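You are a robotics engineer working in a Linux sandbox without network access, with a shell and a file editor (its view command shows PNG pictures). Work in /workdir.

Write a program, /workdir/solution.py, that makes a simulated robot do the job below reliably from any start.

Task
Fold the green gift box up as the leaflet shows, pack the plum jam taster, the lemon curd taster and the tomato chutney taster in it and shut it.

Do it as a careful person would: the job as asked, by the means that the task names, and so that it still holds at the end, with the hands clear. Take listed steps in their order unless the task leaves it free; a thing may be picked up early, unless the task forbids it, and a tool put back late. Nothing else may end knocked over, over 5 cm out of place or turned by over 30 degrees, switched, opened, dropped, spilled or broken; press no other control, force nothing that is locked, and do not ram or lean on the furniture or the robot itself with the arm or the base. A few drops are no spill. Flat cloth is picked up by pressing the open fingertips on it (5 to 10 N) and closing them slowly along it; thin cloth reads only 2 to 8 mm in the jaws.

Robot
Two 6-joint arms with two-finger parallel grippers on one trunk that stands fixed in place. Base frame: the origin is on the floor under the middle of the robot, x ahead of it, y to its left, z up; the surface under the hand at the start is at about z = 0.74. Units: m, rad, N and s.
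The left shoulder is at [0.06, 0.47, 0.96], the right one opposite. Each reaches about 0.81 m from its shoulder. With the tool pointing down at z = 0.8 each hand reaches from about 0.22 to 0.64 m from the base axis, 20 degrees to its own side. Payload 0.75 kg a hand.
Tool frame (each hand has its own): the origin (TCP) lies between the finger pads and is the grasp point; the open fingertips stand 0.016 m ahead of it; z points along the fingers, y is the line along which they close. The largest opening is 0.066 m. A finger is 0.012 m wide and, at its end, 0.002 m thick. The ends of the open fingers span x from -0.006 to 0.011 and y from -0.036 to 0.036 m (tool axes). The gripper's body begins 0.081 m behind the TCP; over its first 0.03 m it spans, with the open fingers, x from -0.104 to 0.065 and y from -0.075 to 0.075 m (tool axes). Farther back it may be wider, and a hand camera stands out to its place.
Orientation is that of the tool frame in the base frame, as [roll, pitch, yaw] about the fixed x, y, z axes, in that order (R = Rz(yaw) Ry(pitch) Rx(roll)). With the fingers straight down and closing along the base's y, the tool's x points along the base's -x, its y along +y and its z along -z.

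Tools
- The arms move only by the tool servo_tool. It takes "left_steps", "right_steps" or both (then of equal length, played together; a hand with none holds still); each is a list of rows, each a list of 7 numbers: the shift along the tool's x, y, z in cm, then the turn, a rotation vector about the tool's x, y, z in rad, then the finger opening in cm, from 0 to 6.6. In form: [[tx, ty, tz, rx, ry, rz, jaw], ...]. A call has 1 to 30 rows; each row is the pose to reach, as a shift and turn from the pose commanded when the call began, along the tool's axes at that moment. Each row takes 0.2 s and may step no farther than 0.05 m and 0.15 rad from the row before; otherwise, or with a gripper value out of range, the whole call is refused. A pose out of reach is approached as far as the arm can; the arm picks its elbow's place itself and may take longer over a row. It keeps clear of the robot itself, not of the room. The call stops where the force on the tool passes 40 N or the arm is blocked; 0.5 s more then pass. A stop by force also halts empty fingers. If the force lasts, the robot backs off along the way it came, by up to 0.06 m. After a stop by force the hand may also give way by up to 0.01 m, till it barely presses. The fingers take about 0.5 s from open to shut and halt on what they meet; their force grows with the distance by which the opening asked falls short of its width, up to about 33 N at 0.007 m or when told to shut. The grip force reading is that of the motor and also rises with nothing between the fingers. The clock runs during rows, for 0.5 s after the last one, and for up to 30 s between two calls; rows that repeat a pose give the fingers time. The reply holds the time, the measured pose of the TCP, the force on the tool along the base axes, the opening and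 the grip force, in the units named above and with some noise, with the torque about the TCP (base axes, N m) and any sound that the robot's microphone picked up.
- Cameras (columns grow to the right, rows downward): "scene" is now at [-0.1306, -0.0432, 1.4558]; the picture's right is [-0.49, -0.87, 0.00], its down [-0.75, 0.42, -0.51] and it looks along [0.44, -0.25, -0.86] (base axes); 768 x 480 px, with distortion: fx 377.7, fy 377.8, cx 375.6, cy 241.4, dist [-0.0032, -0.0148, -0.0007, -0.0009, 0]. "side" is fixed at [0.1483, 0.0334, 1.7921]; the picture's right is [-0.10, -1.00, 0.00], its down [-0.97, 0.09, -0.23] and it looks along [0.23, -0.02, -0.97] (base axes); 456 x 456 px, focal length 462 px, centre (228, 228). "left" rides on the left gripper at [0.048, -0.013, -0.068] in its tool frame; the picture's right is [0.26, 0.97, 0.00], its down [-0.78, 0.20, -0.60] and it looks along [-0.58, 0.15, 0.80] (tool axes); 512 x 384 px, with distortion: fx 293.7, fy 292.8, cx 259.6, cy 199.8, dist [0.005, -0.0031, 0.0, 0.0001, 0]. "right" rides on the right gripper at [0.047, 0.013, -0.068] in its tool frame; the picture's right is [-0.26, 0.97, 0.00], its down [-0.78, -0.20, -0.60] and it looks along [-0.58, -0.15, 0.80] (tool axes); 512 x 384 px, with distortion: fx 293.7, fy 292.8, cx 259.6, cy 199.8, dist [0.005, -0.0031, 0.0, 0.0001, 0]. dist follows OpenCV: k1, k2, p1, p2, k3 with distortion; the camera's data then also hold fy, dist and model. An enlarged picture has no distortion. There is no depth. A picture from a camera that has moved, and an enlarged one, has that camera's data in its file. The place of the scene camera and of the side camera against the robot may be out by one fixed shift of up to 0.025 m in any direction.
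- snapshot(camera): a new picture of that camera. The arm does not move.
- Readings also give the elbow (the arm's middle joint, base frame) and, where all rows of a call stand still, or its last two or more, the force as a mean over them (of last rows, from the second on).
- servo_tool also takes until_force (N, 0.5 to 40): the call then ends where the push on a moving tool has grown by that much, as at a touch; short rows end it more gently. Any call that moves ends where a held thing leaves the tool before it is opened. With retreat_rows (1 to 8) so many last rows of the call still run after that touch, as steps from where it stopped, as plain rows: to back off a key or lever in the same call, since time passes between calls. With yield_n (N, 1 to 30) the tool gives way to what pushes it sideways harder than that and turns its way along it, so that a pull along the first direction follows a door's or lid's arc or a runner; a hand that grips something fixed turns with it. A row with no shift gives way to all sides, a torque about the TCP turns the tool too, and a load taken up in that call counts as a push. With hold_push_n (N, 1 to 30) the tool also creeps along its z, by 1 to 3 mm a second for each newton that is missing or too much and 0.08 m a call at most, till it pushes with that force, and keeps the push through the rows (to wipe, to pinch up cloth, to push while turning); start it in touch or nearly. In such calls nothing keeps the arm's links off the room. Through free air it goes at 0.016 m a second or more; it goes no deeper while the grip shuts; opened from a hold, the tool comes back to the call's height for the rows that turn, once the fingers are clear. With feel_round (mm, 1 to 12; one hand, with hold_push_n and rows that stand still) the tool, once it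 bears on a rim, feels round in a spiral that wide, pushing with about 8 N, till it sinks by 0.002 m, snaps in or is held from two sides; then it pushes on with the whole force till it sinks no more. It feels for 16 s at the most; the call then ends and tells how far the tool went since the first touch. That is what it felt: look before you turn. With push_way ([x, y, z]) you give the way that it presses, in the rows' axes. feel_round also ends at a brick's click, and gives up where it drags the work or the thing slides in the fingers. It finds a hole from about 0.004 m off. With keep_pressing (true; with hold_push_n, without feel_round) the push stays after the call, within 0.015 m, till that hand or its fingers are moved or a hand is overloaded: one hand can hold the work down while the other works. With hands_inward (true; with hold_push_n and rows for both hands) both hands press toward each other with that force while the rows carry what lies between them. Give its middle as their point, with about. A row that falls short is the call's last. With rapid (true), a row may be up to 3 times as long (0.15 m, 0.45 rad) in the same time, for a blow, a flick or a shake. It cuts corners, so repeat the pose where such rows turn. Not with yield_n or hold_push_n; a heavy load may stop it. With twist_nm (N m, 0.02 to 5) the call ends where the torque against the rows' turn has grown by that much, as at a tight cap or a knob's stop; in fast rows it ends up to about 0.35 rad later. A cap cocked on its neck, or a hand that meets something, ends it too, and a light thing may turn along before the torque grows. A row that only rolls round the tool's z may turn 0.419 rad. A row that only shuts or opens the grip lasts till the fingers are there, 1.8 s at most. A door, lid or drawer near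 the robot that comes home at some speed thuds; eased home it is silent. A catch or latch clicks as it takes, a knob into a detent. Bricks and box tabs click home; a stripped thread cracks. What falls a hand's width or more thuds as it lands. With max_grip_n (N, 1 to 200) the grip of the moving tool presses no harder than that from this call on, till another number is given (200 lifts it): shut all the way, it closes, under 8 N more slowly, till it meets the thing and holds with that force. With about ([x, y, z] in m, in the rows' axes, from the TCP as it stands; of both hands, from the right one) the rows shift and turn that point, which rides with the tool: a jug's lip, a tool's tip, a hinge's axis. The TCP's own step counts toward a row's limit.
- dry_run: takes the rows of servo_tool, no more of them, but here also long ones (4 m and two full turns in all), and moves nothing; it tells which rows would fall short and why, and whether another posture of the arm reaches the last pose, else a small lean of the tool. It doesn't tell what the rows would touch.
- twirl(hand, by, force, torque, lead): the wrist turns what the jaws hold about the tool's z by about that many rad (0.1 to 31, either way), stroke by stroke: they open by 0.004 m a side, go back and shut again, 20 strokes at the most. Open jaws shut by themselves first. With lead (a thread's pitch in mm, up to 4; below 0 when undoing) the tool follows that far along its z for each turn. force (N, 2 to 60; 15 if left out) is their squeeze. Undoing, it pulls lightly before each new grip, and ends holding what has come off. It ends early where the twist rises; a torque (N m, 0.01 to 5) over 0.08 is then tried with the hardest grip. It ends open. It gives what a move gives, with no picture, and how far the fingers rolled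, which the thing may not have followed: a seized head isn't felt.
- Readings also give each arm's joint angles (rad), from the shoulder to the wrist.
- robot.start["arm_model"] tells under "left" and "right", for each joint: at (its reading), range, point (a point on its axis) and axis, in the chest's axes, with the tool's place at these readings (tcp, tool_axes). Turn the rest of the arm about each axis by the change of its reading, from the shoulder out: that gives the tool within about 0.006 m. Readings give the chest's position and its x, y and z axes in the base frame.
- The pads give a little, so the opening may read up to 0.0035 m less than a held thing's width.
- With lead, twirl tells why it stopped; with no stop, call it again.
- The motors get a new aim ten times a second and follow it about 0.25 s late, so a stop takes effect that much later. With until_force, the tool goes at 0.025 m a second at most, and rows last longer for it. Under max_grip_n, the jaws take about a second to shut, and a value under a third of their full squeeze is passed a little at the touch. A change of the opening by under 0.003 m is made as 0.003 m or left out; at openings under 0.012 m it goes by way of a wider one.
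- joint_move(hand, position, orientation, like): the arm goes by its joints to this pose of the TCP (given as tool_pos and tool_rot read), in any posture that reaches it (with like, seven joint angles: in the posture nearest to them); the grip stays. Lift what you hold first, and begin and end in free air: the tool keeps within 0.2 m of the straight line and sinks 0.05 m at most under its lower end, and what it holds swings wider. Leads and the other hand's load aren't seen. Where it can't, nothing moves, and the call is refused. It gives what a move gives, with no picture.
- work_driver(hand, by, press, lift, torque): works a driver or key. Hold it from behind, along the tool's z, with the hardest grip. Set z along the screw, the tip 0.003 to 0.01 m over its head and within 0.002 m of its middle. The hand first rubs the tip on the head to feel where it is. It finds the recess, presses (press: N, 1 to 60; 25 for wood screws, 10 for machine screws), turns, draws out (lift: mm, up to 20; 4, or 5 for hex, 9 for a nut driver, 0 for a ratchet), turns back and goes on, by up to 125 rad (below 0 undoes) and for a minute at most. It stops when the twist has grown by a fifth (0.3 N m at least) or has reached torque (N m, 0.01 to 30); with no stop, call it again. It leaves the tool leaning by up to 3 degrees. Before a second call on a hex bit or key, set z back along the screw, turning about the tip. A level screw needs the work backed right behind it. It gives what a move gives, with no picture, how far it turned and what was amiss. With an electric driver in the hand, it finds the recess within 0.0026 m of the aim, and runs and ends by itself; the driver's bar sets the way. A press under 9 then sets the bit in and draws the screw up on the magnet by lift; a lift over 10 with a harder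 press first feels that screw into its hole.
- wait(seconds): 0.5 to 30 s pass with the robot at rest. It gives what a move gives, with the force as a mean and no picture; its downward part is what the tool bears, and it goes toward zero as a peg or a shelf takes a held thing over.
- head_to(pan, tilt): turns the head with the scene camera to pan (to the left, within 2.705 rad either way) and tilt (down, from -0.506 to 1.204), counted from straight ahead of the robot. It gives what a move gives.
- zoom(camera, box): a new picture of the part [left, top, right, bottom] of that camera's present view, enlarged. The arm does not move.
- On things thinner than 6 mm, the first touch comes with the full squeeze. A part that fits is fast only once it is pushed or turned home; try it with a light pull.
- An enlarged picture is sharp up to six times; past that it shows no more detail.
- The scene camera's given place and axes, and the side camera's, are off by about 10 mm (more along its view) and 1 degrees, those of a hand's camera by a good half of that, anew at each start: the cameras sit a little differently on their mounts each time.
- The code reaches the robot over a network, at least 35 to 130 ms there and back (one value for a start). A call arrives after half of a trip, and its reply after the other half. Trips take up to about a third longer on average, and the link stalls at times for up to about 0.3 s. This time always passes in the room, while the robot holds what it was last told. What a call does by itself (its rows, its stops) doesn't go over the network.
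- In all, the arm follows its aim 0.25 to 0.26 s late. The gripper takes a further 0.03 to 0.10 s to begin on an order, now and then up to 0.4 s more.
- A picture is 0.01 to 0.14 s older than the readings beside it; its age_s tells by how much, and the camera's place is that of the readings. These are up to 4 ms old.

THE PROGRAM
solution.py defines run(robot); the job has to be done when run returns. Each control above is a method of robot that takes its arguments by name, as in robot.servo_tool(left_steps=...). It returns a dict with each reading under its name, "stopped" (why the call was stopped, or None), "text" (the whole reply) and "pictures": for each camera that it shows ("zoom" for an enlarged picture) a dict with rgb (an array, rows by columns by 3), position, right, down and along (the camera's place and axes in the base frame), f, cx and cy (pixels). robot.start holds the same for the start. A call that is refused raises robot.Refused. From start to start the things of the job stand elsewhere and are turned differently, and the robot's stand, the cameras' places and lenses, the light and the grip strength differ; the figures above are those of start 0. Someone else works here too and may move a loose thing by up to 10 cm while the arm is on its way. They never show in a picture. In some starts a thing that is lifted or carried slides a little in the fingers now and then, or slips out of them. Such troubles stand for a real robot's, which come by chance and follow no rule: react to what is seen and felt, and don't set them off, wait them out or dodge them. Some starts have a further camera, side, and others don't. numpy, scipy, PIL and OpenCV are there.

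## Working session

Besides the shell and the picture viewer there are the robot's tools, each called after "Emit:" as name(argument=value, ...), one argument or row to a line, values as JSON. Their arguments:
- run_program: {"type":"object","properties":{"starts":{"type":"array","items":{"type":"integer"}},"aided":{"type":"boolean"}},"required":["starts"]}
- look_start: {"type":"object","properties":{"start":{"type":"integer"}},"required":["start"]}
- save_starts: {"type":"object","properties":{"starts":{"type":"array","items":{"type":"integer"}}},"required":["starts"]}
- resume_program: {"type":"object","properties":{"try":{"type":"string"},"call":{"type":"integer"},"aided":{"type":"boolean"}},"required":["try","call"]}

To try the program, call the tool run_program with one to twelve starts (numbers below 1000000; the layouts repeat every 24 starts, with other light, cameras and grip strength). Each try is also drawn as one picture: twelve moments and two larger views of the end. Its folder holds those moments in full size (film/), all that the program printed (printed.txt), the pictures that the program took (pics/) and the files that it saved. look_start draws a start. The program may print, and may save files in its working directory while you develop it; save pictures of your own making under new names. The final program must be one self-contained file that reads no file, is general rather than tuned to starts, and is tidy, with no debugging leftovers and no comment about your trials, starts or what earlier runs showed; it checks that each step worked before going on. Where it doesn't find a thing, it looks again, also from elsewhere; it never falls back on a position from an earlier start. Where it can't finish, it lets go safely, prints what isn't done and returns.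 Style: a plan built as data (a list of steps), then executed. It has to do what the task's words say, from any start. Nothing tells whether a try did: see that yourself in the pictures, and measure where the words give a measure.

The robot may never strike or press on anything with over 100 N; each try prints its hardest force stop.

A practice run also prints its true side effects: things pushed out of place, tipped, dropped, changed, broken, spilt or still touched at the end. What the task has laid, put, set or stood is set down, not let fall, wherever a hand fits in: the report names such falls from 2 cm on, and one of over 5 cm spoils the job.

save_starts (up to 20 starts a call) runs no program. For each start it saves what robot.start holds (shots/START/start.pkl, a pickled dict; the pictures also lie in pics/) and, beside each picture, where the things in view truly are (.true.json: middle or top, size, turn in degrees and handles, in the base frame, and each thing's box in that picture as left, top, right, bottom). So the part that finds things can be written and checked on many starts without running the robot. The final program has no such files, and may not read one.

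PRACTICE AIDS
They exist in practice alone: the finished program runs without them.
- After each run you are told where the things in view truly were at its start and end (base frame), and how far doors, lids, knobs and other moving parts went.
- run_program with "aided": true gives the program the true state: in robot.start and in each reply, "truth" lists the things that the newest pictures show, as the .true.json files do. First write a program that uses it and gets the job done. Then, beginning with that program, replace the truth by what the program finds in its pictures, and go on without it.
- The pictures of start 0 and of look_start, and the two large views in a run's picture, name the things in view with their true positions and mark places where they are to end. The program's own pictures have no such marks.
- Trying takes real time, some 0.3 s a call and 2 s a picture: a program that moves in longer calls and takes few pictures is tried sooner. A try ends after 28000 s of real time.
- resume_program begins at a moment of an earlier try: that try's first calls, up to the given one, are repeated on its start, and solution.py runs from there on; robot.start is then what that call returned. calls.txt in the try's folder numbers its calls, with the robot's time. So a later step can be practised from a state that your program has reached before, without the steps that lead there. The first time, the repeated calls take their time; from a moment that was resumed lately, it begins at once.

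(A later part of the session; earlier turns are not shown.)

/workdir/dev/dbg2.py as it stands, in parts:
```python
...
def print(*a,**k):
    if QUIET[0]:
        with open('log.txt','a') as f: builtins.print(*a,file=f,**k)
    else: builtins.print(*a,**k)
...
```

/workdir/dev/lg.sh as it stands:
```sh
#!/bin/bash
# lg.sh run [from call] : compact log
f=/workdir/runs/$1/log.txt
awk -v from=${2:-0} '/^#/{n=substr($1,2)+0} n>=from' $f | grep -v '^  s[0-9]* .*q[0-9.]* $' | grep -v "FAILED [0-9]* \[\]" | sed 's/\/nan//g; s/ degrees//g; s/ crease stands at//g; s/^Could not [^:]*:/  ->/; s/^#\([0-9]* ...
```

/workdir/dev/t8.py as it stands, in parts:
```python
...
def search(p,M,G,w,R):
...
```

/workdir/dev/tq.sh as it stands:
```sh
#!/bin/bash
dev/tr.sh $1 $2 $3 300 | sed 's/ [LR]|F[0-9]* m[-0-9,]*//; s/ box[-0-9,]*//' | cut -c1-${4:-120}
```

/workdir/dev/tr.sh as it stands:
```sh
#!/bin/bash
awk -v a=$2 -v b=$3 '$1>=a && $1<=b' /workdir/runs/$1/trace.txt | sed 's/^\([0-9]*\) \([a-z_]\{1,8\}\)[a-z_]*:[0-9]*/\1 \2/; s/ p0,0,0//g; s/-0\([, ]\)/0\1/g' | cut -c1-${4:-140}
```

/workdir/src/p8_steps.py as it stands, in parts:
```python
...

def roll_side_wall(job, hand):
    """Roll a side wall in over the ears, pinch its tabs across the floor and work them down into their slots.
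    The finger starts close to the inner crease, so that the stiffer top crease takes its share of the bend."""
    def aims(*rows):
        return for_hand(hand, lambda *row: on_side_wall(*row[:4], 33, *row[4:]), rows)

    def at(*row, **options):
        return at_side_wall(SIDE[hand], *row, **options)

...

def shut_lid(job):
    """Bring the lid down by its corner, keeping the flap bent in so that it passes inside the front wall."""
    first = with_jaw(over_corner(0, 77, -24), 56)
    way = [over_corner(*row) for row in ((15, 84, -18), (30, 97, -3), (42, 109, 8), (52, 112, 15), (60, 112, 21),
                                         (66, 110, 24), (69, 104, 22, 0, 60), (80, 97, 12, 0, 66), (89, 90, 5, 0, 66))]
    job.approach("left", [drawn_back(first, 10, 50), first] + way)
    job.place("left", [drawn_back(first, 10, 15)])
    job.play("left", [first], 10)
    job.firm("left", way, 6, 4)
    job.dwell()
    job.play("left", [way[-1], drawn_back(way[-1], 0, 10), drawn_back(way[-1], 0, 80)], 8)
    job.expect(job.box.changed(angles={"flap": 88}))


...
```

View /workdir/dev/t.png

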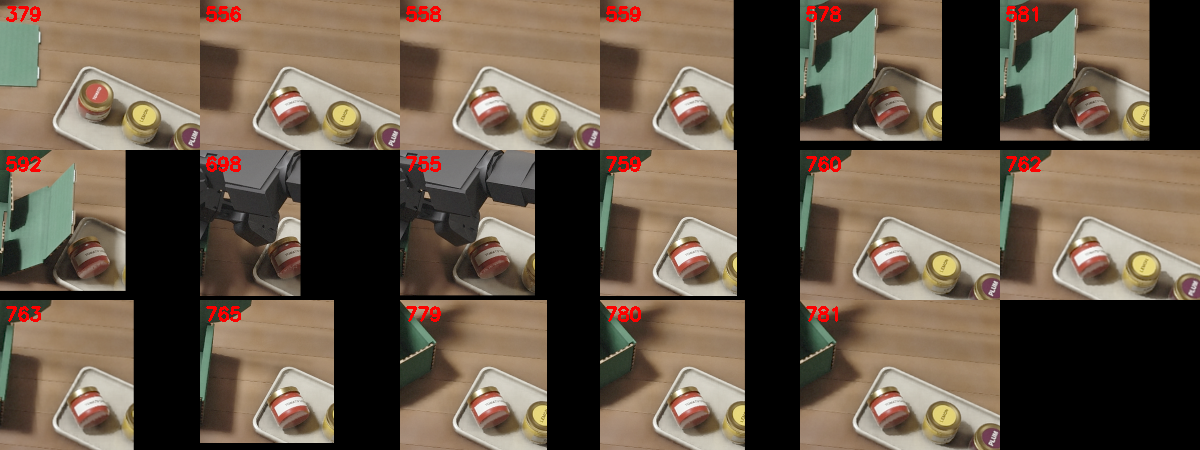

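```bash
cd /workdir && dev/tr.sh 126_start202 361 500 200 | sed 's/ L|F[0-9]* m[-0-9,]*//; s/ box[-0-9,]*//' | cut -c1-110 | awk 'NR%1==0' | grep -E "R\[" | head -150; grep -E "^  s(361|403|442|469|499) " runs/126_start202/log.txt | cut -c1-60; grep -n "def hand_balls" -B14 -A16 src/p1_base.py
```

```text
362 fold_ear R[-34,-715,308] m-19.9,543.3,-175.0 F-2,-3,0 w16
363 fold_ear R[-49,-160,27] m-0.2,-0.9,1.2 F-2,-4,1 w66
364 fold_ear R[-49,-160,27] m-0.9,0.4,-0.2 F-1,-3,2 w66
365 fold_ear R[-49,-160,27] m0.3,1.0,0.8 F-1,-4,1 w66
366 fold_ear R[-49,-160,27] m1.4,-0.5,-0.1 F1,1,1 w66
367 fold_ear R[-49,-132,27] m-1.2,-0.0,-0.7 F-1,-5,0 w66
368 fold_ear R[-16,-129,31] m-3.9,0.4,-2.4 F-4,-4,1 w66 rfe=5
369 fold_ear R[-16,-129,31] m-0.2,0.5,-1.0 p0,-1,1 F-4,-4,1 w66 rfe=10
370 fold_ear R[-4,-122,33] m-1.1,-2.0,-2.7 p0,-2,2 F-4,-6,1 w66 rfe=29 fw=90
371 fold_ear R[-4,-122,33] m0.8,-0.1,-1.3 p0,-1,3 F-3,-3,0 w66 rfe=34
372 fold_ear R[7,-110,35] m2.2,0.2,2.1 p-1,-2,4 F-3,-7,0 w66 rfe=64
373 fold_ear R[7,-110,35] m2.6,0.5,2.1 p-1,-2,3 F-3,-5,2 w66
374 fold_ear R[7,-110,35] m2.3,-0.9,1.0 p-1,-3,3 F-3,-5,2 w66 rfe=62
375 fold_ear R[7,-110,35] m2.2,-0.9,1.0 p-1,-2,2 F-1,-4,2 w66
376 fold_ear R[11,-95,35] m-3.2,0.3,-1.4 p-1,-2,2 F-3,-7,1 w66 rfe=90
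377 fold_ear R[11,-95,35] m-3.0,1.0,-0.8 p-1,-1,2 F-3,-6,2 w66 rfe=92 fw=87
378 fold_ear R[11,-95,35] m-2.6,2.1,-0.0 p-1,-1,2 F-3,-6,0 w66 rfe=93
379 fold_ear R[11,-95,35] m0.1,0.8,0.2 p-1,-3,3 F-2,-5,1 w66 rfe=91
380 fold_ear R[10,-80,35] m5.9,-3.2,1.1 p-1,-4,3 F-3,-8,0 w66 rfe=108 fw=84
381 fold_ear R[10,-80,35] m2.7,-0.2,1.3 p-1,-2,2 F-4,-7,1 w66 rfe=113 fw=82
382 fold_ear R[10,-80,35] m1.0,1.3,1.7 p-2,-3,2 F0,-1,2 w66 rfe=115
383 fold_ear R[10,-80,35] m-0.8,-0.8,-2.7 p-2,-4,2 F0,0,1 w66 fw=80
384 fold_ear R[10,-80,35] m-1.3,-1.2,-3.0 p-2,-4,2 F0,-3,1 w66
385 fold_ear R[-59,-148,43] m-2.7,1.7,-0.4 F1,3,-3 w44 rfe=64
386 fold_ear R[-59,-148,43] m-0.4,2.4,2.2 F0,-1,-2 w44
387 fold_ear R[-59,-148,43] m0.3,0.8,1.2 F2,4,-2 w44
388 fold_ear R[-59,-148,43] m-0.1,-0.4,-0.2 F1,4,-1 w44
389 fold_ear R[-59,-110,43] m1.2,-1.7,-3.6 F0,-5,1 w44
390 fold_ear R[-59,-110,43] m0.6,-1.5,-3.7 p-1,-1,2 F-1,-2,1 w44
391 fold_ear R[-59,-110,43] m0.8,-0.6,-3.1 p-1,-3,4 F-1,-2,0 w44
392 fold_ear R[-59,-110,43] m-0.0,-0.6,-3.2 p-2,-3,5 F-1,-1,0 w44
393 fold_ear R[-56,-92,44] m1.4,-1.5,1.3 p-2,-4,5 F-1,-6,2 w47 rfe=93
394 fold_ear R[-56,-92,44] m1.4,-0.1,1.3 p-1,-1,3 F-2,-5,1 w47 rfe=96
395 fold_ear R[-53,-71,44] m-0.3,-0.5,-1.0 p-1,-1,2 F-2,-7,2 w42 rfe=130
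396 fold_ear R[-51,-71,44] m-2.3,2.3,0.5 p-1,-1,2 F-3,-8,1 w14 rfe=158 fw=84
397 fold_ear R[-51,-71,44] m-1.9,2.6,0.6 p-1,-2,3 F0,-1,0 w14
398 fold_ear R[-51,-71,44] m-2.2,1.5,0.0 p-2,-4,4 F0,-1,2 w14
399 fold_ear R[-51,-71,44] m-1.3,1.3,0.1 p-1,-4,4 F-1,-1,1 w14
400 fold_ear R[-51,-71,44] m0.1,0.9,-0.2 p-1,-4,4 F-1,-1,1 w14 rfe=156 fw=87
401 fold_ear R[-44,-157,163] m0.3,-0.4,0.6 F0,2,-1 w55 rfe=92
404 fold_ear R[-33,-716,309] m85.4,542.4,-162.6 F-3,-3,2 w55
405 fold_ear R[56,-160,45] m-1.2,0.0,0.9 F-2,-2,1 w66
406 fold_ear R[56,-160,45] m-1.1,0.7,0.1 F-3,-2,3 w66
407 fold_ear R[56,-160,45] m1.7,-0.8,2.0 F0,1,-2 w66
408 fold_ear R[56,-160,45] m2.7,-0.7,1.8 F-1,0,3 w66
409 fold_ear R[56,-132,45] m-1.8,-0.4,-1.1 F-2,-3,3 w66
410 fold_ear R[24,-129,53] m2.2,-1.8,-2.4 F5,4,-4 w66 bw=80 rbe=13
411 fold_ear R[24,-129,53] m1.7,-1.9,-1.7 p0,0,1 F2,2,-4 w66
412 fold_ear R[24,-129,53] m1.7,-1.3,-0.6 p0,0,1 F2,2,-3 w66
413 fold_ear R[24,-129,53] m1.2,-0.7,0.4 p0,1,1 F4,2,-4 w66 rbe=15
414 fold_ear R[12,-122,56] m-0.3,-0.3,0.5 p0,1,1 F4,2,-4 w66 rbe=35
415 fold_ear R[2,-110,58] m0.4,3.4,5.3 p0,3,0 F1,-2,-1 w66 rbe=61
416 fold_ear R[2,-110,58] m-0.5,3.6,5.3 p-1,-1,0 F1,1,-1 w66
417 fold_ear R[2,-110,58] m-2.2,3.0,3.7 p-2,-4,0 F1,0,-2 w66 rbe=63
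418 fold_ear R[2,-110,58] m-2.4,2.6,2.8 p-2,-5,-1 F2,1,0 w66
419 fold_ear R[-3,-95,60] m2.2,-8.1,-11.5 p-2,-5,-1 F-2,-5,3 w66 rbe=68
420 fold_ear R[-3,-95,60] m2.2,-1.9,-4.6 p0,0,0 F-2,-5,2 w66 rbe=78
421 fold_ear R[-3,-95,60] m-0.5,0.2,-2.7 p-2,-2,2 F0,-2,1 w66 rbe=81
422 fold_ear R[-3,-95,60] m-0.7,0.7,-2.2 p-2,-4,3 F0,-3,1 w66
423 fold_ear R[-2,-80,59] m1.5,-1.1,1.8 p-2,-5,3 F-2,-6,2 w66 rfe=112 bw=71 fw=82 rbe=100
424 fold_ear R[-2,-80,59] m-0.1,-0.0,-0.0 p-1,-1,1 F-2,-5,2 w66 rfe=116 fw=81
425 fold_ear R[-2,-80,59] m-0.5,0.6,0.2 p-1,-1,1 F-2,-5,2 w66 rbe=102
426 fold_ear R[65,-148,49] m2.1,0.0,-1.2 F-4,-2,2 w44 rfe=92 rbe=56
427 fold_ear R[65,-148,49] m-2.0,0.2,-1.2 F3,4,-3 w44
428 fold_ear R[65,-148,49] m-0.3,1.0,0.2 F0,-1,-2 w44
429 fold_ear R[65,-148,49] m-0.9,1.3,0.8 F-1,-1,2 w44
430 fold_ear R[65,-110,49] m1.3,-0.9,1.0 F-3,-4,2 w44 rbe=64
431 fold_ear R[62,-92,49] m0.6,-0.5,-0.4 p1,1,-1 F-4,-5,2 w47 rbe=91
432 fold_ear R[58,-74,50] m3.3,-1.5,-0.9 p1,1,-1 F-3,-6,2 w40 rbe=116
433 fold_ear R[58,-74,50] m3.2,-0.7,-1.1 p0,0,0 F-1,-3,0 w40
434 fold_ear R[58,-74,50] m1.6,-0.5,-0.9 p-2,-3,2 F-3,-6,3 w40
435 fold_ear R[56,-74,50] m5.1,-3.6,-0.4 p-3,-5,2 F8,8,-6 w14 l=-2 bw=82 rbe=143
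436 fold_ear R[56,-74,50] m4.6,-3.6,-0.4 p-2,-2,2 F6,4,-6 w14
437 fold_ear R[56,-74,50] m4.9,-3.6,-0.5 p-1,1,1 F7,4,-5 w14
438 fold_ear R[56,-74,50] m4.9,-3.6,-0.6 p0,4,0 F4,-3,-4 w14
439 fold_ear R[56,-74,50] m4.5,-3.5,-0.7 p0,4,0 F4,-2,-4 w14
440 fold_ear R[49,-161,165] m-0.6,0.8,0.4 F3,2,-3 w55 bw=74 rbe=77
443 lift_rim R[8,-714,308] m-14.8,488.9,88.8 F-1,-5,-2 w55
444 lift_rim R[-7,-225,397] m12.0,19.9,-279.1 F-1,-2,2 w55
445 feel_tab R[5,-201,11] m-2.4,1.5,0.1 F0,0,2 w66
446 feel_tab R[5,-201,11] m-2.6,1.0,-0.2 F2,4,-2 w66
447 feel_tab R[5,-201,11] m-0.6,0.9,0.5 F3,5,-1 w66
448 feel_tab R[5,-201,11] m-0.3,-1.7,-1.3 F-1,-1,0 w66
449 feel_tab R[5,-201,3] m-0.4,-2.3,1.9 F-2,-4,9 w66
450 feel_tab R[5,-201,0] m-0.4,-2.2,4.5 F-5,-7,12 w66
451 seat R[5,-200,8] m1.7,1.0,3.0 F0,0,-2 w66
452 seat R[5,-200,8] m0.7,-1.4,-2.3 F4,5,-2 w66
453 seat R[5,-200,8] m0.2,-1.2,-0.8 F-2,-4,1 w66
454 seat R[5,-200,8] m-0.1,0.4,0.7 F-1,-4,1 w66
455 seat R[5,-194,5] m-1.3,0.9,-0.0 p0,5,0 F-4,-15,3 w66
456 lift_rim R[5,-190,27] m-0.9,-0.1,-3.2 p0,5,-2 F1,-7,-1 w66 riw=8 rwt=8
457 lift_rim R[5,-190,27] m-1.0,1.0,-0.6 p0,5,-2 F0,-8,0 w66
458 lift_rim R[5,-200,12] m1.7,0.4,1.9 F3,6,-2 w66 riw=1 rwt=1
459 seat R[5,-200,8] m1.0,-0.5,-0.6 F0,-1,1 w66
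460 seat R[5,-200,8] m1.4,-0.4,-0.8 F2,4,-2 w66
461 seat R[5,-200,8] m-0.2,0.6,0.6 F2,4,-2 w66
462 seat R[5,-194,5] m-1.7,1.5,-0.2 p0,4,0 F-1,-10,2 w66
463 lift_rim R[5,-189,22] m-1.9,-3.7,-3.3 p0,3,-1 F-2,-7,-1 w66 rwt=3 row=2
464 lift_rim R[5,-162,55] m2.6,-2.9,-1.1 p0,1,-2 F-2,-9,2 w66 riw=36 rwt=15
465 lift_rim R[5,-162,55] m1.7,-2.0,-1.1 p0,1,-2 F-2,-7,1 w66 riw=32 rwt=12 row=7
466 lift_rim R[5,-203,92] m2.2,-0.0,1.8 F0,1,-3 w66 riw=14 rwt=2 row=1
467 perform R[5,-203,92] m-58.7,-104.9,80.9 F2,3,0 w66
470 raise_si R[-3,-717,308] m3.7,452.3,-226.1 F-2,-3,2 w66
471 raise_si R[5,-245,6] m8.5,2.5,12.2 F2,-3,9 w0
472 raise_si R[5,-245,6] m11.0,4.0,12.0 F3,-1,12 w0
473 raise_si R[5,-245,6] m10.9,3.4,11.5 F5,-1,14 w0
474 raise_si R[5,-245,6] m9.0,3.4,11.7 F6,1,16 w0
475 raise_si R[5,-221,6] m1.0,-8.7,-4.4 F-6,-16,14 w0
476 raise_si R[5,-209,35] m-9.3,1.7,-2.3 F0,-1,-3 w0 riw=24 rwt=8 row=6
477 raise_si R[5,-209,35] m-6.9,3.4,0.7 p2,1,0 F-2,-2,-1 w0 riw=26
478 raise_si R[5,-209,35] m-0.8,1.5,1.6 p2,1,0 F-2,-3,-1 w0
479 raise_si R[5,-209,35] m1.0,0.8,1.2 p2,1,-1 F0,0,-2 w0
480 raise_si R[5,-184,68] m3.3,-4.6,-4.1 p2,0,-1 F0,-1,-2 w9 riw=34 rwt=15 row=16
481 raise_si R[5,-184,68] m3.6,-1.6,0.0 p2,1,0 F1,-1,-2 w9 row=19
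482 raise_si R[5,-184,68] m3.2,-1.4,0.8 p2,1,0 F-1,-3,-2 w9
483 raise_si R[5,-184,68] m3.1,-0.4,1.6 p2,2,0 F1,-1,-1 w9
484 raise_si R[5,-157,85] m0.4,-2.1,-9.2 p1,2,-1 F-2,-5,2 w34 riw=39 row=40
485 raise_si R[5,-157,85] m-0.3,0.3,-7.2 p-1,-3,5 F-1,-4,1 w34 riw=36 row=43
486 raise_si R[5,-157,85] m-0.5,0.5,-7.2 p-1,-4,5 F1,-1,1 w34
487 raise_si R[5,-157,85] m-2.4,0.1,-7.5 p-2,-4,4 F1,-1,1 w34 riw=34 rwt=12
488 raise_si R[5,-128,89] m-4.9,-0.4,-7.1 p-2,-4,4 F-2,-5,1 w55 riw=32 row=68 bw=72 rbe=81
489 raise_si R[5,-128,89] m-4.6,0.6,-6.0 p-1,-4,5 F-1,-2,1 w55
490 raise_si R[5,-128,89] m-3.9,0.1,-7.1 p-1,-4,5 F-1,-2,1 w55 rwt=11
491 raise_si R[5,-128,89] m-3.9,0.1,-7.1 p-1,-4,4 F-1,-2,0 w56 riw=30
492 raise_si R[5,-104,89] m-1.1,-2.3,-4.4 p-1,-4,4 F-2,-6,1 w58 riw=28 row=82 rbe=86
493 raise_si R[5,-104,89] m-1.2,-1.3,-4.3 p-1,-3,5 F-1,-5,0 w58
494 raise_si R[5,-104,89] m-1.6,-0.6,-3.8 p-1,-3,5 F-2,-6,1 w58 rwt=9
495 raise_si R[5,-104,89] m-1.6,-0.6,-3.7 p-1,-3,5 F-2,-5,1 w58
496 raise_si R[5,-104,89] m-2.0,0.4,-3.6 p-1,-3,5 F-1,-4,1 w58 row=84
497 raise_si R[5,-204,153] m-0.2,-1.1,-3.1 F0,1,-1 w32 riw=19 rwt=4 rbe=83
  s361 [364 222] -1 err[-4 -1]-0 q0.57 rfe=-5/-14
  s403 [364 223] -1 err[-4 -1]-0 q0.60 rfe=93/92
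  s442 [362 220] -4 err[-3  0]-0 q0.57 rbe=78/77
  s469 [363 222] -4 err[-3 -1]-1 q0.56 riw=5/nan rwt=8/nan r
  s499 [364 223] -4 err[-3  0]-1 q0.51 row=48/46
86-        w = 1 / (1 + (r / scale) ** 2) / scale ** 2
87-        H = J.T @ (J * w[:, None]) + np.eye(len(x))
88-        x -= prior * np.linalg.solve(H, J.T @ (w * r) + x / prior)
89-    return x, prior * np.sqrt(np.diag(inv(H)))
90-
91-
92-# ---------------------------------------------------------------- the arms
93-
94-TIP = np.array([3.3, 0.0, 16.0])
95-JOINTS = [0, 1, 3, 4, 5, 6]
96-PARKED = np.array([-0.1, -0.35, 1.9, 0.0, 1.55, -0.1])
97-STIFFNESS = np.array([50.0, 265.0, 227.0, 20.0, 45.0, 10.0])
98-
99-
100:def hand_balls(T, jaw):
101-    """Centres and radii of balls that cover a hand."""
102-    half = jaw / 2
103-    balls = np.array([(x, side * y, z, r) for side in (1, -1) for x, y, z, r in (
104-        (3, half + 2, 10, 7), (0, half + 8, -18, 15), (0, half + 16, -55, 26), (0, 60, -78, 18))] + [
105-        (0, 0, -100, 42), (-83, 0, -98, 30), (52, 0, -80, 26), (0, 0, -160, 45)])
106-    return carry(T, balls[:, :3]), balls[:, 3]
107-
108-
109-def from_mount(points):
110-    """Distance of points from the plate that bears the arms."""
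111-    ahead, above = points[..., 0] - MOUNT[0], points[..., 2] - MOUNT[1]
112-    return np.where((ahead > 0) & (above > 0), np.hypot(ahead, above), np.maximum(ahead, above))
113-
114-
115-class Arm:
116-    """Kinematics of one arm, with its calibration and a model of its soft, sticky joints."""
```

```bash
cd /workdir && cat > dev/cs.py <<'E'
import sys
L=[l.split() for l in open(f'/workdir/runs/{sys.argv[1]}/calls.txt')]
a,b=int(sys.argv[2]),int(sys.argv[3]); out=''
for p,l in zip(L,L[1:]):
    n=int(l[0])
    if a<=n<=b:
        d=float(l[1])-float(p[1]); k=l[3]
        out+= f' {d:.1f}' if k=='servo_tool' else f' [{n}:{k[0].upper()}{"" if k in ("zoom","snapshot") else round(d)}]'
print(out)
E
grep "^#" runs/126_start193/log.txt | sed -n '13,20p'; python3 dev/cs.py 126_start193 605 720; echo; python3 dev/cs.py 125_start193 605 770; echo; python3 dev/cs.py 125_start202 480 780; echo;  python3 dev/cs.py 125_start205 620 790
```

```text
#450 t692 lift the rim of the right side wall
#476 t746 raise the right side wall
#492 t782 roll the right side wall in
#576 t892 lift the rim of the left side wall
#613 t960 raise the left side wall
#628 t994 roll the left side wall in
#688 t1068 pack the plum jam
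#740 t1136 pack the lemon curd
 2.8 0.8 2.4 4.2 2.6 [610:W4] 4.2 [612:J2] [613:Z] [614:J6] 1.2 0.8 0.9 1.4 1.6 0.8 2.0 1.6 1.5 1.4 [625:W9] 4.2 [627:J2] [628:Z] [629:J6] 1.2 0.8 0.8 0.8 2.0 2.1 0.9 1.2 1.0 0.8 0.9 1.2 0.8 0.8 0.8 1.1 0.8 1.4 0.8 0.8 1.2 1.0 0.8 0.8 1.3 1.0 0.8 0.8 1.7 [659:J1] [660:J1] 0.8 1.0 0.8 0.8 1.4 1.1 [667:J1] 1.1 1.2 1.2 1.2 0.8 [673:W2] 1.0 1.0 1.0 1.7 0.8 1.0 2.3 0.9 1.9 [683:W3] 3.1 [685:J1] [686:J3] [687:Z] 4.6 [689:J2] [690:J3] [691:Z] [692:Z] [693:J3] [694:Z] 1.6 0.9 1.2 0.8 0.7 0.8 1.2 1.8 0.8 1.9 2.4 [706:J2] [707:J2] [708:Z] [709:Z] [710:Z] [711:J3] [712:J1] 1.5 [714:S] 1.3 0.9 0.7 0.8 [719:S] 1.4

 [605:Z] [606:J2] 1.3 0.8 0.8 1.4 1.0 0.8 0.8 0.9 0.8 2.4 5.8 [618:W6] 2.8 0.8 2.4 4.0 2.6 [624:W4] 4.2 [626:J2] [627:Z] [628:J7] 1.3 0.8 0.7 1.4 1.6 0.8 0.8 1.8 0.8 0.8 0.8 1.6 0.8 0.8 0.8 1.6 0.7 0.8 1.4 0.8 [649:W9] 4.3 [651:J2] [652:Z] [653:J6] 1.2 0.8 2.0 1.7 1.2 0.9 0.8 0.8 1.3 1.0 0.7 0.8 1.1 1.0 0.8 0.8 1.2 0.9 0.8 0.8 1.0 [675:J1] [676:J1] [677:J1] 3.5 [679:J3] 4.2 [681:J2] [682:J3] [683:Z] [684:Z] [685:J4] [686:J1] [687:Z] 1.3 0.8 0.8 0.9 1.7 1.0 0.8 0.8 2.2 1.0 0.8 0.8 [700:Z] [701:J3] 1.8 2.6 0.8 0.8 0.8 1.1 1.0 0.8 0.8 1.8 1.0 1.3 0.8 1.1 0.9 0.8 0.8 1.6 0.8 0.8 1.6 [723:J1] [724:J1] 1.0 1.7 1.9 [728:J1] [729:J1] 0.8 1.2 1.3 [733:W2] 1.5 1.0 1.0 1.6 0.8 0.9 2.3 0.8 0.9 0.8 2.0 [745:W3] 2.8 [747:J1] [748:J3] [749:Z] 4.5 [751:J2] [752:J3] [753:Z] [754:Z] [755:J3] [756:Z] 1.6 0.7 0.8 0.8 1.2 0.8 1.2 1.8 1.8 0.8 0.8 2.4 [769:J2] [770:J2]

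 0.7 [481:W9] 4.2 [483:J2] [484:J2] [485:Z] 5.4 [487:J2] [488:Z] [489:Z] [490:J2] [491:Z] 1.7 1.2 0.8 1.3 2.2 2.2 1.5 3.4 [500:J2] [501:Z] [502:J3] [503:Z] 1.3 0.8 0.7 0.8 1.8 0.7 0.8 1.2 1.1 0.8 0.7 1.0 [516:Z] [517:J4] 1.2 0.7 0.8 0.8 1.9 1.6 0.8 0.7 1.7 1.0 0.7 0.9 1.0 1.0 1.3 1.0 0.8 0.7 1.2 1.0 0.7 0.8 [540:J1] 3.8 [542:J4] 3.2 [544:J3] [545:Z] [546:Z] [547:J3] [548:Z] 1.4 0.7 1.8 0.8 0.8 1.3 0.8 1.0 0.7 1.0 [559:Z] [560:J4] 1.2 2.0 0.7 1.2 0.8 0.7 0.8 1.2 0.9 0.8 0.8 1.8 0.8 1.1 [575:J1] [576:J1] 0.8 0.8 1.2 1.0 0.7 0.9 1.1 0.8 0.8 0.7 1.7 1.3 0.8 0.7 0.8 1.3 1.3 0.7 1.4 1.8 1.9 [598:J1] [599:J1] 0.9 1.2 0.8 [603:W2] 1.0 1.0 0.9 1.8 0.8 0.9 2.3 0.8 0.8 0.7 2.0 [615:W3] 2.7 [617:J2] [618:J4] [619:Z] 3.7 [621:J3] [622:J3] [623:Z] 1.3 2.0 2.2 0.9 0.8 0.8 [630:Z] [631:J2] 1.3 0.8 1.0 0.7 1.4 1.0 0.7 2.4 5.8 [641:W6] 2.8 0.7 0.8 0.8 2.4 3.9 2.6 [649:W4] 4.1 [651:J2] [652:Z] [653:J7] 1.2 0.7 0.9 0.8 1.3 1.6 0.8 1.9 1.6 0.8 0.7 1.6 0.8 1.3 [668:W9] 4.2 [670:J2] [671:Z] [672:J5] 1.2 0.8 2.0 0.8 1.6 0.8 1.1 1.5 1.2 0.7 1.2 1.0 0.7 0.8 1.0 1.0 0.8 0.8 1.1 1.0 0.8 0.7 1.1 [696:J1] [697:J1] [698:J1] 3.3 [700:J3] 4.2 [702:J2] [703:J3] [704:Z] [705:Z] [706:J2] [707:Z] 1.7 0.7 1.2 0.8 1.1 0.9 0.7 1.0 3.0 [717:J2] [718:Z] [719:J3] [720:Z] 1.3 0.7 0.8 2.0 0.7 0.9 0.8 2.1 1.0 0.8 [731:Z] [732:J3] 1.2 0.8 3.6 [736:J1] [737:J1] 0.8 1.0 0.8 0.7 1.4 0.8 0.9 0.8 1.2 0.8 0.7 0.8 1.1 0.8 0.8 1.3 1.3 1.2 1.3 1.2 0.8 [759:W2] 1.0 1.0 0.9 1.6 0.8 0.9 2.3 0.8 0.7 0.8 2.0 [771:W2] 2.8 [773:J1] [774:J3] [775:Z] 4.5 [777:J2] [778:J3] [779:Z] [780:Z]

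 0.8 0.8 0.7 2.5 4.0 2.6 [626:W4] 4.2 [628:J2] [629:Z] [630:J7] 1.2 0.7 1.5 1.5 0.8 0.8 2.5 0.8 0.8 0.8 1.5 1.6 1.4 0.8 1.0 0.8 [647:W8] 4.4 [649:J2] [650:Z] [651:J6] 1.4 0.8 0.8 0.8 1.8 1.1 0.8 0.7 1.6 1.5 1.3 1.0 0.8 0.8 1.0 1.0 0.7 0.8 1.1 1.0 0.8 0.8 1.2 0.9 0.8 0.8 [678:J1] 3.9 [680:J3] 4.2 [682:J2] [683:J3] [684:Z] [685:Z] [686:J4] [687:J1] [688:Z] 1.3 0.9 0.8 0.8 1.9 0.8 0.9 0.8 2.2 1.0 0.8 0.7 [701:Z] [702:J3] 1.8 0.8 0.8 0.8 2.6 1.1 0.7 0.8 1.2 1.0 0.8 0.9 1.1 1.0 0.8 0.8 1.2 1.0 0.8 0.7 1.0 1.0 1.4 [726:J1] [727:J1] 0.9 1.7 1.4 1.2 0.8 [733:W2] 1.0 1.0 0.9 1.8 0.8 1.0 2.3 0.8 0.8 0.8 2.0 [745:W2] 2.8 [747:J1] [748:J3] [749:Z] 4.5 [751:J2] [752:J3] [753:Z] [754:Z] [755:J3] [756:Z] 1.6 0.8 0.8 1.2 0.8 0.7 0.8 1.2 1.9 0.8 0.8 0.8 1.8 0.8 0.8 0.8 2.5 [774:J2] [775:J2] [776:Z] [777:Z] [778:Z] [779:J3] 1.0 0.8 0.7 0.8 [784:S] 1.2 [786:S] 1.4 0.8 1.4 2.0
```

```bash
cd /workdir && for s in 193 202; do a=$(grep "roll the left" runs/126_start$s/log.txt | sed 's/#\([0-9]*\).*/\1/'); echo == $s; dev/tr.sh 126_start$s $a $((a+55)) 200 | grep roll_sid | sed 's/ R|F[0-9]* m[-0-9,]*//; s/roll_sid //; s/ box[-0-9,]*//; s/ l[bf]e=[0-9]*//g' | head -40; done
```

```text
== 193
629 L[-6,370,303] m1.6,-165.7,-162.7 F1,0,0 w29 lwt=6
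630 L[5,190,70] m-1.8,1.0,-0.1 F-1,1,2 w29 low=46
631 L[5,190,70] m-0.1,0.9,-2.2 F-2,1,2 w29
632 L[5,190,70] m1.5,0.0,0.3 F-1,1,-2 w29
633 L[5,190,70] m0.7,-1.3,1.2 F2,-1,-2 w29
634 L[5,148,81] m0.7,0.3,1.1 F-1,1,-2 w35 low=61
635 L[5,124,64] m1.4,0.4,2.1 F-2,2,2 w41 low=78
636 L[5,124,64] m0.8,-1.0,0.9 p2,-2,-3 F0,2,1 w41
637 L[5,105,63] m-1.8,-0.6,1.8 p0,-3,-2 F-4,6,2 w41 liw=22 lwt=16 low=90
638 L[5,105,63] m-1.8,-2.5,1.0 p3,-5,-6 F-7,9,6 w41 liw=24 lwt=23
639 L[5,105,63] m-1.9,-2.6,1.0 p3,-5,-6 F-6,7,6 w41 lwt=25
640 L[5,105,63] m-1.8,-2.6,0.8 p3,-4,-6 F-7,7,6 w41
641 L[5,101,61] m-1.5,-1.6,0.3 p0,-2,-7 F0,4,5 w41 lwt=53
642 L[5,101,61] m-1.8,-1.7,0.0 p1,-2,-7 F-1,4,6 w41
643 L[5,101,61] m-1.6,-1.4,-0.1 p2,-2,-8 F-2,4,5 w41
644 L[5,101,61] m-1.2,-1.7,0.0 p2,-2,-8 F-3,3,6 w41
645 L[5,92,65] m-1.6,1.5,-1.6 p0,0,-7 F1,1,4 w27 lwt=74
646 L[5,92,65] m-1.3,0.8,-0.9 p1,-1,-7 F-1,2,4 w27 lwt=72
647 L[5,85,61] m-0.2,5.2,-2.6 p0,3,-5 F-1,1,5 w24 lwt=99
648 L[5,85,61] m-0.4,2.0,-1.6 p1,0,-6 F-1,1,2 w24 lwt=93
649 L[5,85,61] m-0.4,1.2,-1.0 p1,0,-5 F0,1,2 w24 lwt=89
650 L[5,81,46] m2.5,2.9,3.3 p0,2,-2 F-3,3,6 w27 liw=32 lwt=99
651 L[5,81,46] m2.6,2.7,2.0 p2,-1,-7 F-2,5,7 w27
652 L[5,81,46] m3.1,2.5,2.2 p2,-1,-7 F-3,5,6 w28
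653 L[5,81,46] m2.8,2.7,2.0 p2,-1,-7 F-1,4,6 w27
654 L[5,74,28] m5.0,1.8,4.7 F-1,5,6 w41 liw=37
655 L[5,74,28] m4.9,1.9,3.3 p1,-2,-6 F2,6,5 w42
656 L[5,74,28] m4.5,1.7,2.9 p1,-2,-6 F2,6,6 w42
657 L[5,74,28] m4.6,1.6,2.9 p0,-2,-6 F1,6,6 w42
658 L[5,78,23] m4.3,1.9,3.9 F0,0,1 w33 liw=50
661 L[5,78,23] m4.4,1.7,4.2 F-2,5,6 w33
662 L[5,78,23] m4.2,1.9,3.5 p1,-2,-5 F0,7,8 w33
663 L[5,78,23] m4.2,1.7,3.4 p1,-2,-6 F-1,6,9 w34
664 L[5,78,23] m4.5,1.8,3.3 p1,-2,-6 F-1,7,8 w34
665 L[5,81,18] m4.9,1.8,4.5 F-1,1,1 w26 liw=60
669 L[5,81,18] m4.5,2.6,3.3 F1,0,2 w27
670 L[5,84,18] m4.3,1.1,3.3 F3,0,0 w23 liw=66 lwt=96
671 L[5,87,18] m4.2,0.9,4.9 F3,-1,0 w16 liw=96 lwt=74
672 L[5,89,18] m4.0,2.3,4.8 F0,1,5 w9 liw=107
674 L[5,89,18] m4.3,2.5,4.8 F1,0,3 w9
== 202
642 L[-23,369,303] m16.5,-167.8,-162.9 F0,-2,0 w30 lwt=7
643 L[5,191,69] m-1.1,-0.0,-0.8 F-1,-1,3 w30 low=46
644 L[5,191,69] m-1.2,-0.2,-1.8 F-1,0,-3 w30
645 L[5,191,69] m-0.4,-0.5,0.3 F0,-1,-3 w30
646 L[5,148,81] m1.6,1.3,1.0 F-1,2,-2 w35 low=61
647 L[5,148,81] m1.2,0.5,0.4 p0,-1,-1 F1,1,-2 w35
648 L[5,124,64] m0.6,1.5,1.6 F0,1,3 w38 low=77
649 L[5,124,64] m1.9,0.6,1.0 p3,-3,-4 F-1,3,2 w38
650 L[5,124,64] m1.0,-0.3,0.6 p2,-3,-5 F-2,2,1 w38 low=79
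651 L[5,105,63] m-2.0,1.0,-0.4 p0,-3,-2 F-5,9,4 w40 liw=19 lwt=20 low=90
652 L[5,105,63] m-2.0,-0.2,-0.8 p3,-5,-5 F-6,9,5 w41 lwt=26
653 L[5,105,63] m-1.8,-0.3,-0.6 p4,-6,-5 F-7,9,6 w41
654 L[5,101,61] m-2.4,1.5,-0.4 p0,-2,-7 F-2,7,7 w41 lwt=53
655 L[5,101,61] m-1.8,1.0,-0.8 p3,-5,-10 F-3,7,8 w41 lwt=58
656 L[5,101,61] m-1.5,0.9,-0.6 p4,-5,-10 F-2,6,6 w41
657 L[5,92,65] m-1.6,4.0,-2.6 p0,0,-7 F-2,2,6 w28 lwt=81
658 L[5,92,65] m-0.8,2.0,-2.0 p2,-3,-9 F-2,3,5 w28 lwt=77
659 L[5,92,65] m-0.7,-0.2,-0.4 p2,-3,-8 F-1,1,3 w28 lwt=69
660 L[5,85,61] m-0.5,3.7,-1.4 p0,3,-5 F-2,0,4 w22 liw=22 lwt=98
661 L[5,85,61] m-0.7,3.4,-1.2 p2,0,-8 F0,1,3 w22
662 L[5,85,61] m-0.7,3.3,-1.2 p3,-1,-9 F0,1,3 w22
663 L[5,85,61] m-0.7,3.3,-1.2 p3,-1,-9 F-2,1,4 w22
664 L[5,81,46] m2.4,1.7,3.4 p0,2,-2 F-1,1,6 w27 liw=36
665 L[5,81,46] m2.7,0.8,1.8 p2,0,-7 F0,1,3 w27
666 L[5,81,46] m2.4,0.7,1.1 p2,0,-7 F1,0,4 w27
667 L[5,81,46] m2.2,0.6,0.5 p1,0,-7 F-1,0,6 w28 liw=38
668 L[5,74,28] m2.2,-0.6,3.9 F-1,3,4 w41 liw=40
669 L[5,74,28] m1.9,-0.8,2.2 p1,-1,-5 F-1,3,4 w41
670 L[5,74,28] m0.5,-0.5,0.9 p1,-1,-6 F1,3,3 w41 liw=42
671 L[5,78,23] m0.9,-1.2,3.3 F-1,2,2 w35 liw=50
672 L[5,78,23] m0.9,-1.2,1.8 p2,-1,-5 F0,3,3 w35
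673 L[5,78,23] m0.7,-1.7,1.4 p2,-1,-6 F-1,1,4 w35
674 L[5,78,23] m-0.6,0.3,-0.9 p1,0,-6 F-1,2,2 w35 liw=54
675 L[5,81,18] m-0.3,-0.1,3.0 F-5,1,12 w26 liw=62
676 L[5,84,18] m-0.6,-1.6,3.3 F-2,0,3 w22 liw=74 lwt=90
677 L[5,87,18] m-0.3,-2.4,3.9 F-1,0,2 w16 liw=96 lwt=74
678 L[5,90,18] m-0.2,-0.5,3.6 F-1,0,1 w8 liw=108 lwt=73
680 L[5,90,18] m-0.2,-0.7,4.1 F0,0,-1 w8
681 L[5,90,16] m-0.1,-1.3,5.7 p0,0,-4 F-5,2,16 w8
682 L[5,90,13] m-0.1,-1.2,8.7 p0,0,-8 F-9,6,23 w8
```

```bash
cd /workdir && grep "^#" runs/126_start213/log.txt | tail -5; python3 dev/cs.py 125_start213 800 968; echo; python3 dev/cs.py 126_start213 845 1036; a=$(grep "shut the lid" runs/126_start213/log.txt | sed 's/#\([0-9]*\).*/\1/'); dev/lg.sh 126_start213 | tail -12;  dev/tr.sh 126_start213 $a 2000 200 | grep -E "shut_lid" | sed 's/ R|F[0-9]* m[-0-9,]*//; s/shut_lid //'
```

```text
#864 t1234 fold the flap
#905 t1297 fold the left wing
#937 t1350 fold the right wing
#984 t1421 shut the lid
#1024 t1481 press the lid home
 1.2 1.1 1.8 1.8 2.3 [805:J2] [806:Z] [807:J2] [808:Z] 1.3 1.1 0.8 0.7 2.2 [814:Z] [815:J3] 0.7 0.8 0.9 0.8 1.1 1.6 2.0 1.7 1.8 1.7 1.0 0.7 1.8 [829:W9] 2.9 2.2 [832:J3] [833:Z] [834:J6] [835:J1] 1.3 0.7 1.2 1.7 0.8 0.7 0.8 1.2 0.9 0.8 0.7 1.2 1.1 0.8 0.8 1.1 [852:W3] 2.7 0.8 0.7 1.8 1.4 0.7 1.4 0.7 1.3 [862:W8] 2.8 [864:J2] [865:J4] [866:Z] 4.7 [868:J2] [869:J2] [870:Z] 1.3 0.9 0.7 0.8 1.2 0.7 2.2 [878:Z] [879:J4] [880:J1] 1.3 0.7 0.8 1.1 1.8 0.7 0.8 0.7 1.2 0.8 1.2 0.8 0.7 0.8 1.2 1.1 [897:W3] 2.7 0.8 0.7 0.8 1.8 0.7 1.4 0.7 0.8 1.7 0.9 1.2 [910:W9] 2.7 [912:J2] [913:J4] [914:Z] 4.5 [916:J2] [917:J3] [918:J1] [919:Z] 1.7 0.9 0.8 0.7 2.0 [925:Z] [926:J2] [927:J1] 1.3 0.7 1.2 1.7 0.8 1.8 0.7 1.6 1.2 0.8 0.9 1.6 0.9 1.7 1.3 0.7 1.3 1.0 0.8 1.7 1.4 0.8 0.7 1.3 0.7 0.8 1.2 0.9 0.8 0.7 [958:W9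] 3.0 [960:J2] [961:Z] 4.8 [963:J1] [964:J4] [965:Z] [966:J6] [967:J1] [968:Z]

 1.4 0.8 0.7 1.4 2.0 1.9 [851:Z] 1.4 0.8 0.7 0.9 1.5 0.8 0.8 0.7 1.2 1.1 2.6 [863:S] [864:J3] [865:J3] [866:J1] [867:Z] 1.5 0.7 0.8 0.8 1.1 0.8 0.7 1.2 1.5 0.8 0.8 1.7 2.4 [881:J2] [882:Z] [883:J2] [884:Z] 1.5 0.7 1.2 2.2 [889:Z] [890:J3] 0.7 1.2 1.6 1.7 1.8 2.0 1.8 0.8 0.7 1.8 [901:W8] 3.0 2.2 [904:J3] [905:Z] [906:J6] [907:J1] 1.3 0.7 1.2 1.7 0.8 0.7 1.2 0.8 1.2 0.9 0.8 0.7 1.2 0.9 0.8 1.2 0.7 [925:W3] 2.7 0.8 1.8 1.3 1.4 0.7 1.3 [933:W8] 2.8 [935:J2] [936:J4] [937:Z] 4.6 [939:J2] [940:J2] [941:Z] 1.3 0.8 0.7 1.2 0.7 0.8 2.3 [949:Z] [950:J4] [951:J1] 1.2 1.2 1.8 0.7 0.8 1.2 0.8 1.4 0.8 0.7 0.8 1.2 0.9 1.2 0.7 0.8 0.7 [969:W3] 2.9 0.8 0.8 0.7 1.8 0.7 1.4 0.7 1.4 1.2 [980:W9] 2.8 [982:J2] [983:J4] [984:Z] 4.9 [986:J2] [987:J4] [988:J1] [989:Z] 1.5 0.8 0.7 2.0 [994:Z] [995:J3] 1.3 0.7 0.8 1.2 1.7 0.9 0.7 0.8 1.8 1.8 0.8 0.8 0.7 1.2 1.8 1.0 0.8 1.1 0.9 0.7 0.8 1.2 0.7 0.8 1.1 [1021:W9] 2.9 [1023:J2] [1024:Z] 4.5 [1026:J1] [1027:J4] [1028:J2] [1029:Z] 1.7 3.6 [1032:W9] 2.7 2.4 [1035:J2] [1036:Z]
#835 pack tomato chutney
  jars {} {'t': [-19, -30, 22], 'p': [22, 1, 22], 'l': [-17, 31, 22]}
#864 fold flap
  s905 err[2 2]0 q0.73 tf=77
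#905 fold left wing
  s937 err[2 3]0 q0.80 llw=100
#937 fold right wing
  s984 err[2 3]-0 q0.73 rlw=100
#984 shut lid
  s1024 err[2 3]0 q0.65 l=93/79 tf=88/99
#1024 press lid home
  s1029 err[1 3]0 q0.68 l=93/79 tf=88/99
995 L[-15,392,301] m58.2,-380.3,-74.1 F-6,5,-2 w30 box0,-2,2,0 t[-12,-31,22]
996 L[45,10,201] m0.7,1.2,1.2 F7,-6,1 w56 box0,-2,2,-0
997 L[45,10,201] m-0.0,0.3,1.6 F-2,2,0 w56 box0,-2,2,-0
998 L[45,10,201] m-0.3,0.3,0.9 F-4,4,-1 w56 box0,-2,2,-0
999 L[41,10,177] m0.3,-0.7,-0.5 F6,-5,0 w56 box0,-2,2,-0
1000 L[14,10,162] m3.6,0.6,3.1 F5,-4,0 w42 box0,-2,1,0 l=11 tf=84
1001 L[14,10,162] m1.6,0.9,1.6 p-1,0,-2 F5,-3,2 w42 box0,-2,1,0 bw=91
1002 L[14,10,162] m1.6,0.9,1.6 p-1,0,-3 F4,-2,2 w42 box0,-2,2,-0
1003 L[14,10,162] m1.3,0.6,1.7 p-1,0,-4 F2,0,2 w42 box0,-2,2,-0
1004 L[-5,10,141] m-0.4,-1.8,0.6 p-1,0,-4 F4,-2,5 w42 box0,-2,1,0 l=28 tf=97
1005 L[-14,10,122] m-6.7,-2.3,-1.2 p-1,0,-4 F1,-3,2 w41 box-1,-2,1,0 l=44 tf=101
1006 L[-14,10,122] m-6.3,-2.0,-1.0 p0,0,-4 F0,-2,1 w41 box-1,-2,1,-0
1007 L[-14,10,122] m-4.6,-1.2,-0.9 p1,0,-4 F-1,-3,2 w41 box-1,-3,1,0 l=42 tf=105
1008 L[-14,10,122] m-2.4,0.1,-0.7 p2,0,-3 F-1,-3,2 w41 box-1,-3,1,0 tf=108
1009 L[-20,10,107] m1.4,0.2,1.2 p3,-1,-3 F-2,-1,3 w41 box0,-3,1,0 l=49 tf=115
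1010 L[-24,10,95] m0.5,-0.6,-0.2 p2,-1,-3 F-2,1,5 w42 box0,-3,1,0 l=58
1011 L[-26,10,86] m1.7,-0.7,2.2 p2,0,-3 F-1,-1,5 w45 box0,-3,1,0 l=62 tf=113
1012 L[-26,10,86] m-0.1,-0.6,-0.5 p1,0,-4 F-2,0,5 w45 box0,-3,1,0 l=65 tf=111
1013 L[-45,10,85] m8.2,4.5,0.7 p1,0,-3 F4,-4,0 w61 box0,-3,1,0 tf=106
1014 L[-45,10,85] m2.7,4.4,0.1 p-1,0,-3 F3,0,0 w61 box0,-3,1,-0
1015 L[-45,10,85] m-0.1,2.2,-0.0 p0,-2,-4 F2,0,1 w61 box0,-3,1,0 l=67
1016 L[-45,10,85] m-0.8,1.4,-0.1 p0,-2,-3 F2,1,1 w61 box0,-3,1,-0
1017 L[-53,10,75] m1.1,-4.0,-0.6 p1,-2,-3 F-1,4,2 w66 box0,-3,1,0 l=78 tf=100
1018 L[-53,10,75] m0.8,-3.8,-1.2 p-1,0,-1 F0,2,2 w66 box0,-3,1,-0
1019 L[-53,10,75] m0.2,-1.6,-1.1 p-2,3,2 F0,-1,1 w66 box0,-3,1,-0
1020 L[-55,10,67] m-0.8,-0.3,0.8 p-2,2,3 F-1,2,3 w66 box0,-3,1,0 l=86 tf=93
1021 L[-55,10,67] m-0.5,-0.4,0.8 p-2,2,3 F-1,2,3 w66 box-1,-3,1,-0
1022 L[-55,10,147] m-0.6,-0.8,0.6 F1,0,-2 w66 box-1,-3,2,0 l=79 tf=99
```

```bash
cd /workdir && cat > dev/t76.py <<'E'
import glob,re,numpy as np
for f in sorted(glob.glob('/workdir/runs/*/trace.txt'),key=lambda p:int(p.split('/')[-2].split('_')[0])):
    st={'l':0,'tf':0,'bw':90}; path=[]
    for l in open(f):
        for k,v in re.findall(r' (l|tf|bw|llw|rlw)=(-?\d+)',l): st[k]=int(v)
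        if 'shut_lid' in l:
            L,F=np.radians([st['l']+st['bw']-90,st['tf']]); m=re.search(r'L\[(.*?)\] m(\S+) p(\S+)',l); b=re.search(r'box(\S+)',l)
            if m: path.append((56.5-(st['bw']-90)*1.13-109.1*np.sin(L)-59*np.sin(L+F),66.6+109.1*np.cos(L)+59*np.cos(L+F),st['l'],st['tf'],m[2],m[3],b and b[1],st.get('llw'),st.get('rlw')))
    for a,b in zip(path,path[1:]):
        if a[1]>=66>b[1]:
            t=(a[1]-66)/(a[1]-b[1]); print(f.split('/')[-2],'margin %.1f'%(a[0]+t*(b[0]-a[0])+53.5),a[2:4],b[2:]); break
E
python3 dev/t76.py | tail -45
```

```text
093_start22 margin 10.2 (54, 110) (58, 115, '2.1,-0.4,1.2', '2,-0,-3', '-2,1,1,1', 97, 98)
099_start8 margin 6.2 (49, 112) (58, 112, '-0.1,-0.7,0.8', '1,0,-4', '3,-0,1,0', 97, 99)
099_start7 margin 6.0 (49, 110) (60, 112, '-1.1,-0.4,-0.6', '1,-1,-4', '-1,-5,1,-1', 97, 100)
101_start16 margin 5.4 (49, 114) (60, 110, '-1.4,-0.1,-0.2', '0,-0,-4', '-1,-8,1,-1', 99, 100)
101_start1 margin 6.5 (50, 115) (58, 112, '0.3,0.8,1.2', '-1,3,-3', '-6,4,1,1', 98, 99)
101_start3 margin 6.1 (58, 111) (65, 107, '-1.1,-1.8,0.1', '1,-0,-4', '6,-7,1,-1', 98, 98)
101_start10 margin 8.3 (56, 115) (63, 108, '-1.3,0.0,1.1', '1,1,-4', '3,-0,1,1', 99, 90)
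101_start9 margin 5.8 (50, 108) (58, 112, '0.7,-1.1,1.7', '1,-0,-4', '-4,-4,1,-0', 99, 98)
102_start11 margin 10.3 (57, 115) (61, 115, '2.5,-0.0,0.7', '1,0,-3', '0,-2,1,-1', 98, 99)
102_start12 margin 7.4 (48, 113) (59, 113, '-1.0,-1.1,-0.2', '1,-0,-4', '-0,-6,1,-0', 97, 98)
102_start14 margin 9.0 (55, 115) (62, 114, '0.1,-1.9,2.1', '1,-0,-4', '7,-4,1,-0', 99, 88)
102_start13 margin 6.3 (52, 112) (59, 112, '0.5,-1.1,-0.2', '1,1,-4', '1,-0,1,1', 98, 100)
103_start6 margin 8.6 (55, 115) (61, 113, '-0.7,-1.5,1.1', '0,1,-4', '-7,-3,1,-0', 98, 98)
103_start0 margin 8.3 (48, 114) (58, 114, '-0.0,-0.2,0.1', '-0,2,-4', '2,-1,1,0', 99, 98)
103_start17 margin 8.3 (47, 114) (58, 114, '-1.2,-1.7,-0.3', '1,-1,-4', '7,-4,1,0', 99, 99)
103_start5 margin 9.9 (57, 115) (63, 112, '-0.8,-2.5,1.2', '1,-0,-4', '3,-2,1,0', 100, 99)
103_start2 margin 7.9 (56, 113) (61, 112, '0.1,-0.9,1.8', '1,-0,-4', '-5,-2,1,0', 97, 99)
104_start31 margin 9.2 (47, 115) (57, 115, '-0.7,-0.9,1.3', '1,-0,-4', '-3,-6,1,-0', 98, 98)
104_start32 margin 3.4 (49, 113) (58, 109, '-1.5,-2.8,2.0', '1,-0,-4', '3,-2,1,-1', 97, 98)
104_start45 margin 7.7 (55, 114) (62, 112, '-1.6,-1.3,-0.2', '1,-0,-4', '-1,1,1,0', 97, 100)
104_start44 margin 7.3 (52, 112) (59, 112, '-1.0,-0.8,0.9', '-0,1,-4', '2,-1,1,1', 99, 100)
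104_start28 margin 2.4 (51, 108) (61, 108, '-2.8,-1.4,-3.1', '1,-0,-3', '-0,-0,1,0', 97, 98)
104_start42 margin 6.3 (49, 112) (59, 112, '-1.5,-1.6,1.0', '1,-1,-4', '1,-2,1,-0', 101, 100)
104_start46 margin 6.0 (51, 110) (58, 112, '0.2,-1.2,0.8', '1,0,-4', '-1,2,1,1', 98, 98)
104_start43 margin 6.3 (50, 113) (58, 112, '-1.2,-1.4,0.7', '1,0,-4', '0,-1,1,0', 97, 97)
106_start107 margin 6.6 (49, 112) (61, 112, '-0.9,-0.4,-1.8', '1,-1,-4', '2,-2,1,0', 96, 98)
106_start108 margin 6.1 (57, 112) (61, 112, '0.1,-1.6,2.1', '2,-1,-4', '-0,-4,1,-1', 100, 99)
126_start193 margin 8.6 (56, 115) (62, 111, '-1.0,-1.5,2.2', '1,0,-4', '-9,3,1,1', 98, 98)
126_start205 margin 6.6 (56, 113) (60, 111, '0.1,-1.1,3.7', '1,-0,-4', '-1,0,1,1', 97, 97)
126_start213 margin 9.3 (49, 115) (58, 115, '0.5,-0.6,-0.2', '2,-1,-3', '-0,-3,1,-0', 99, 99)
```

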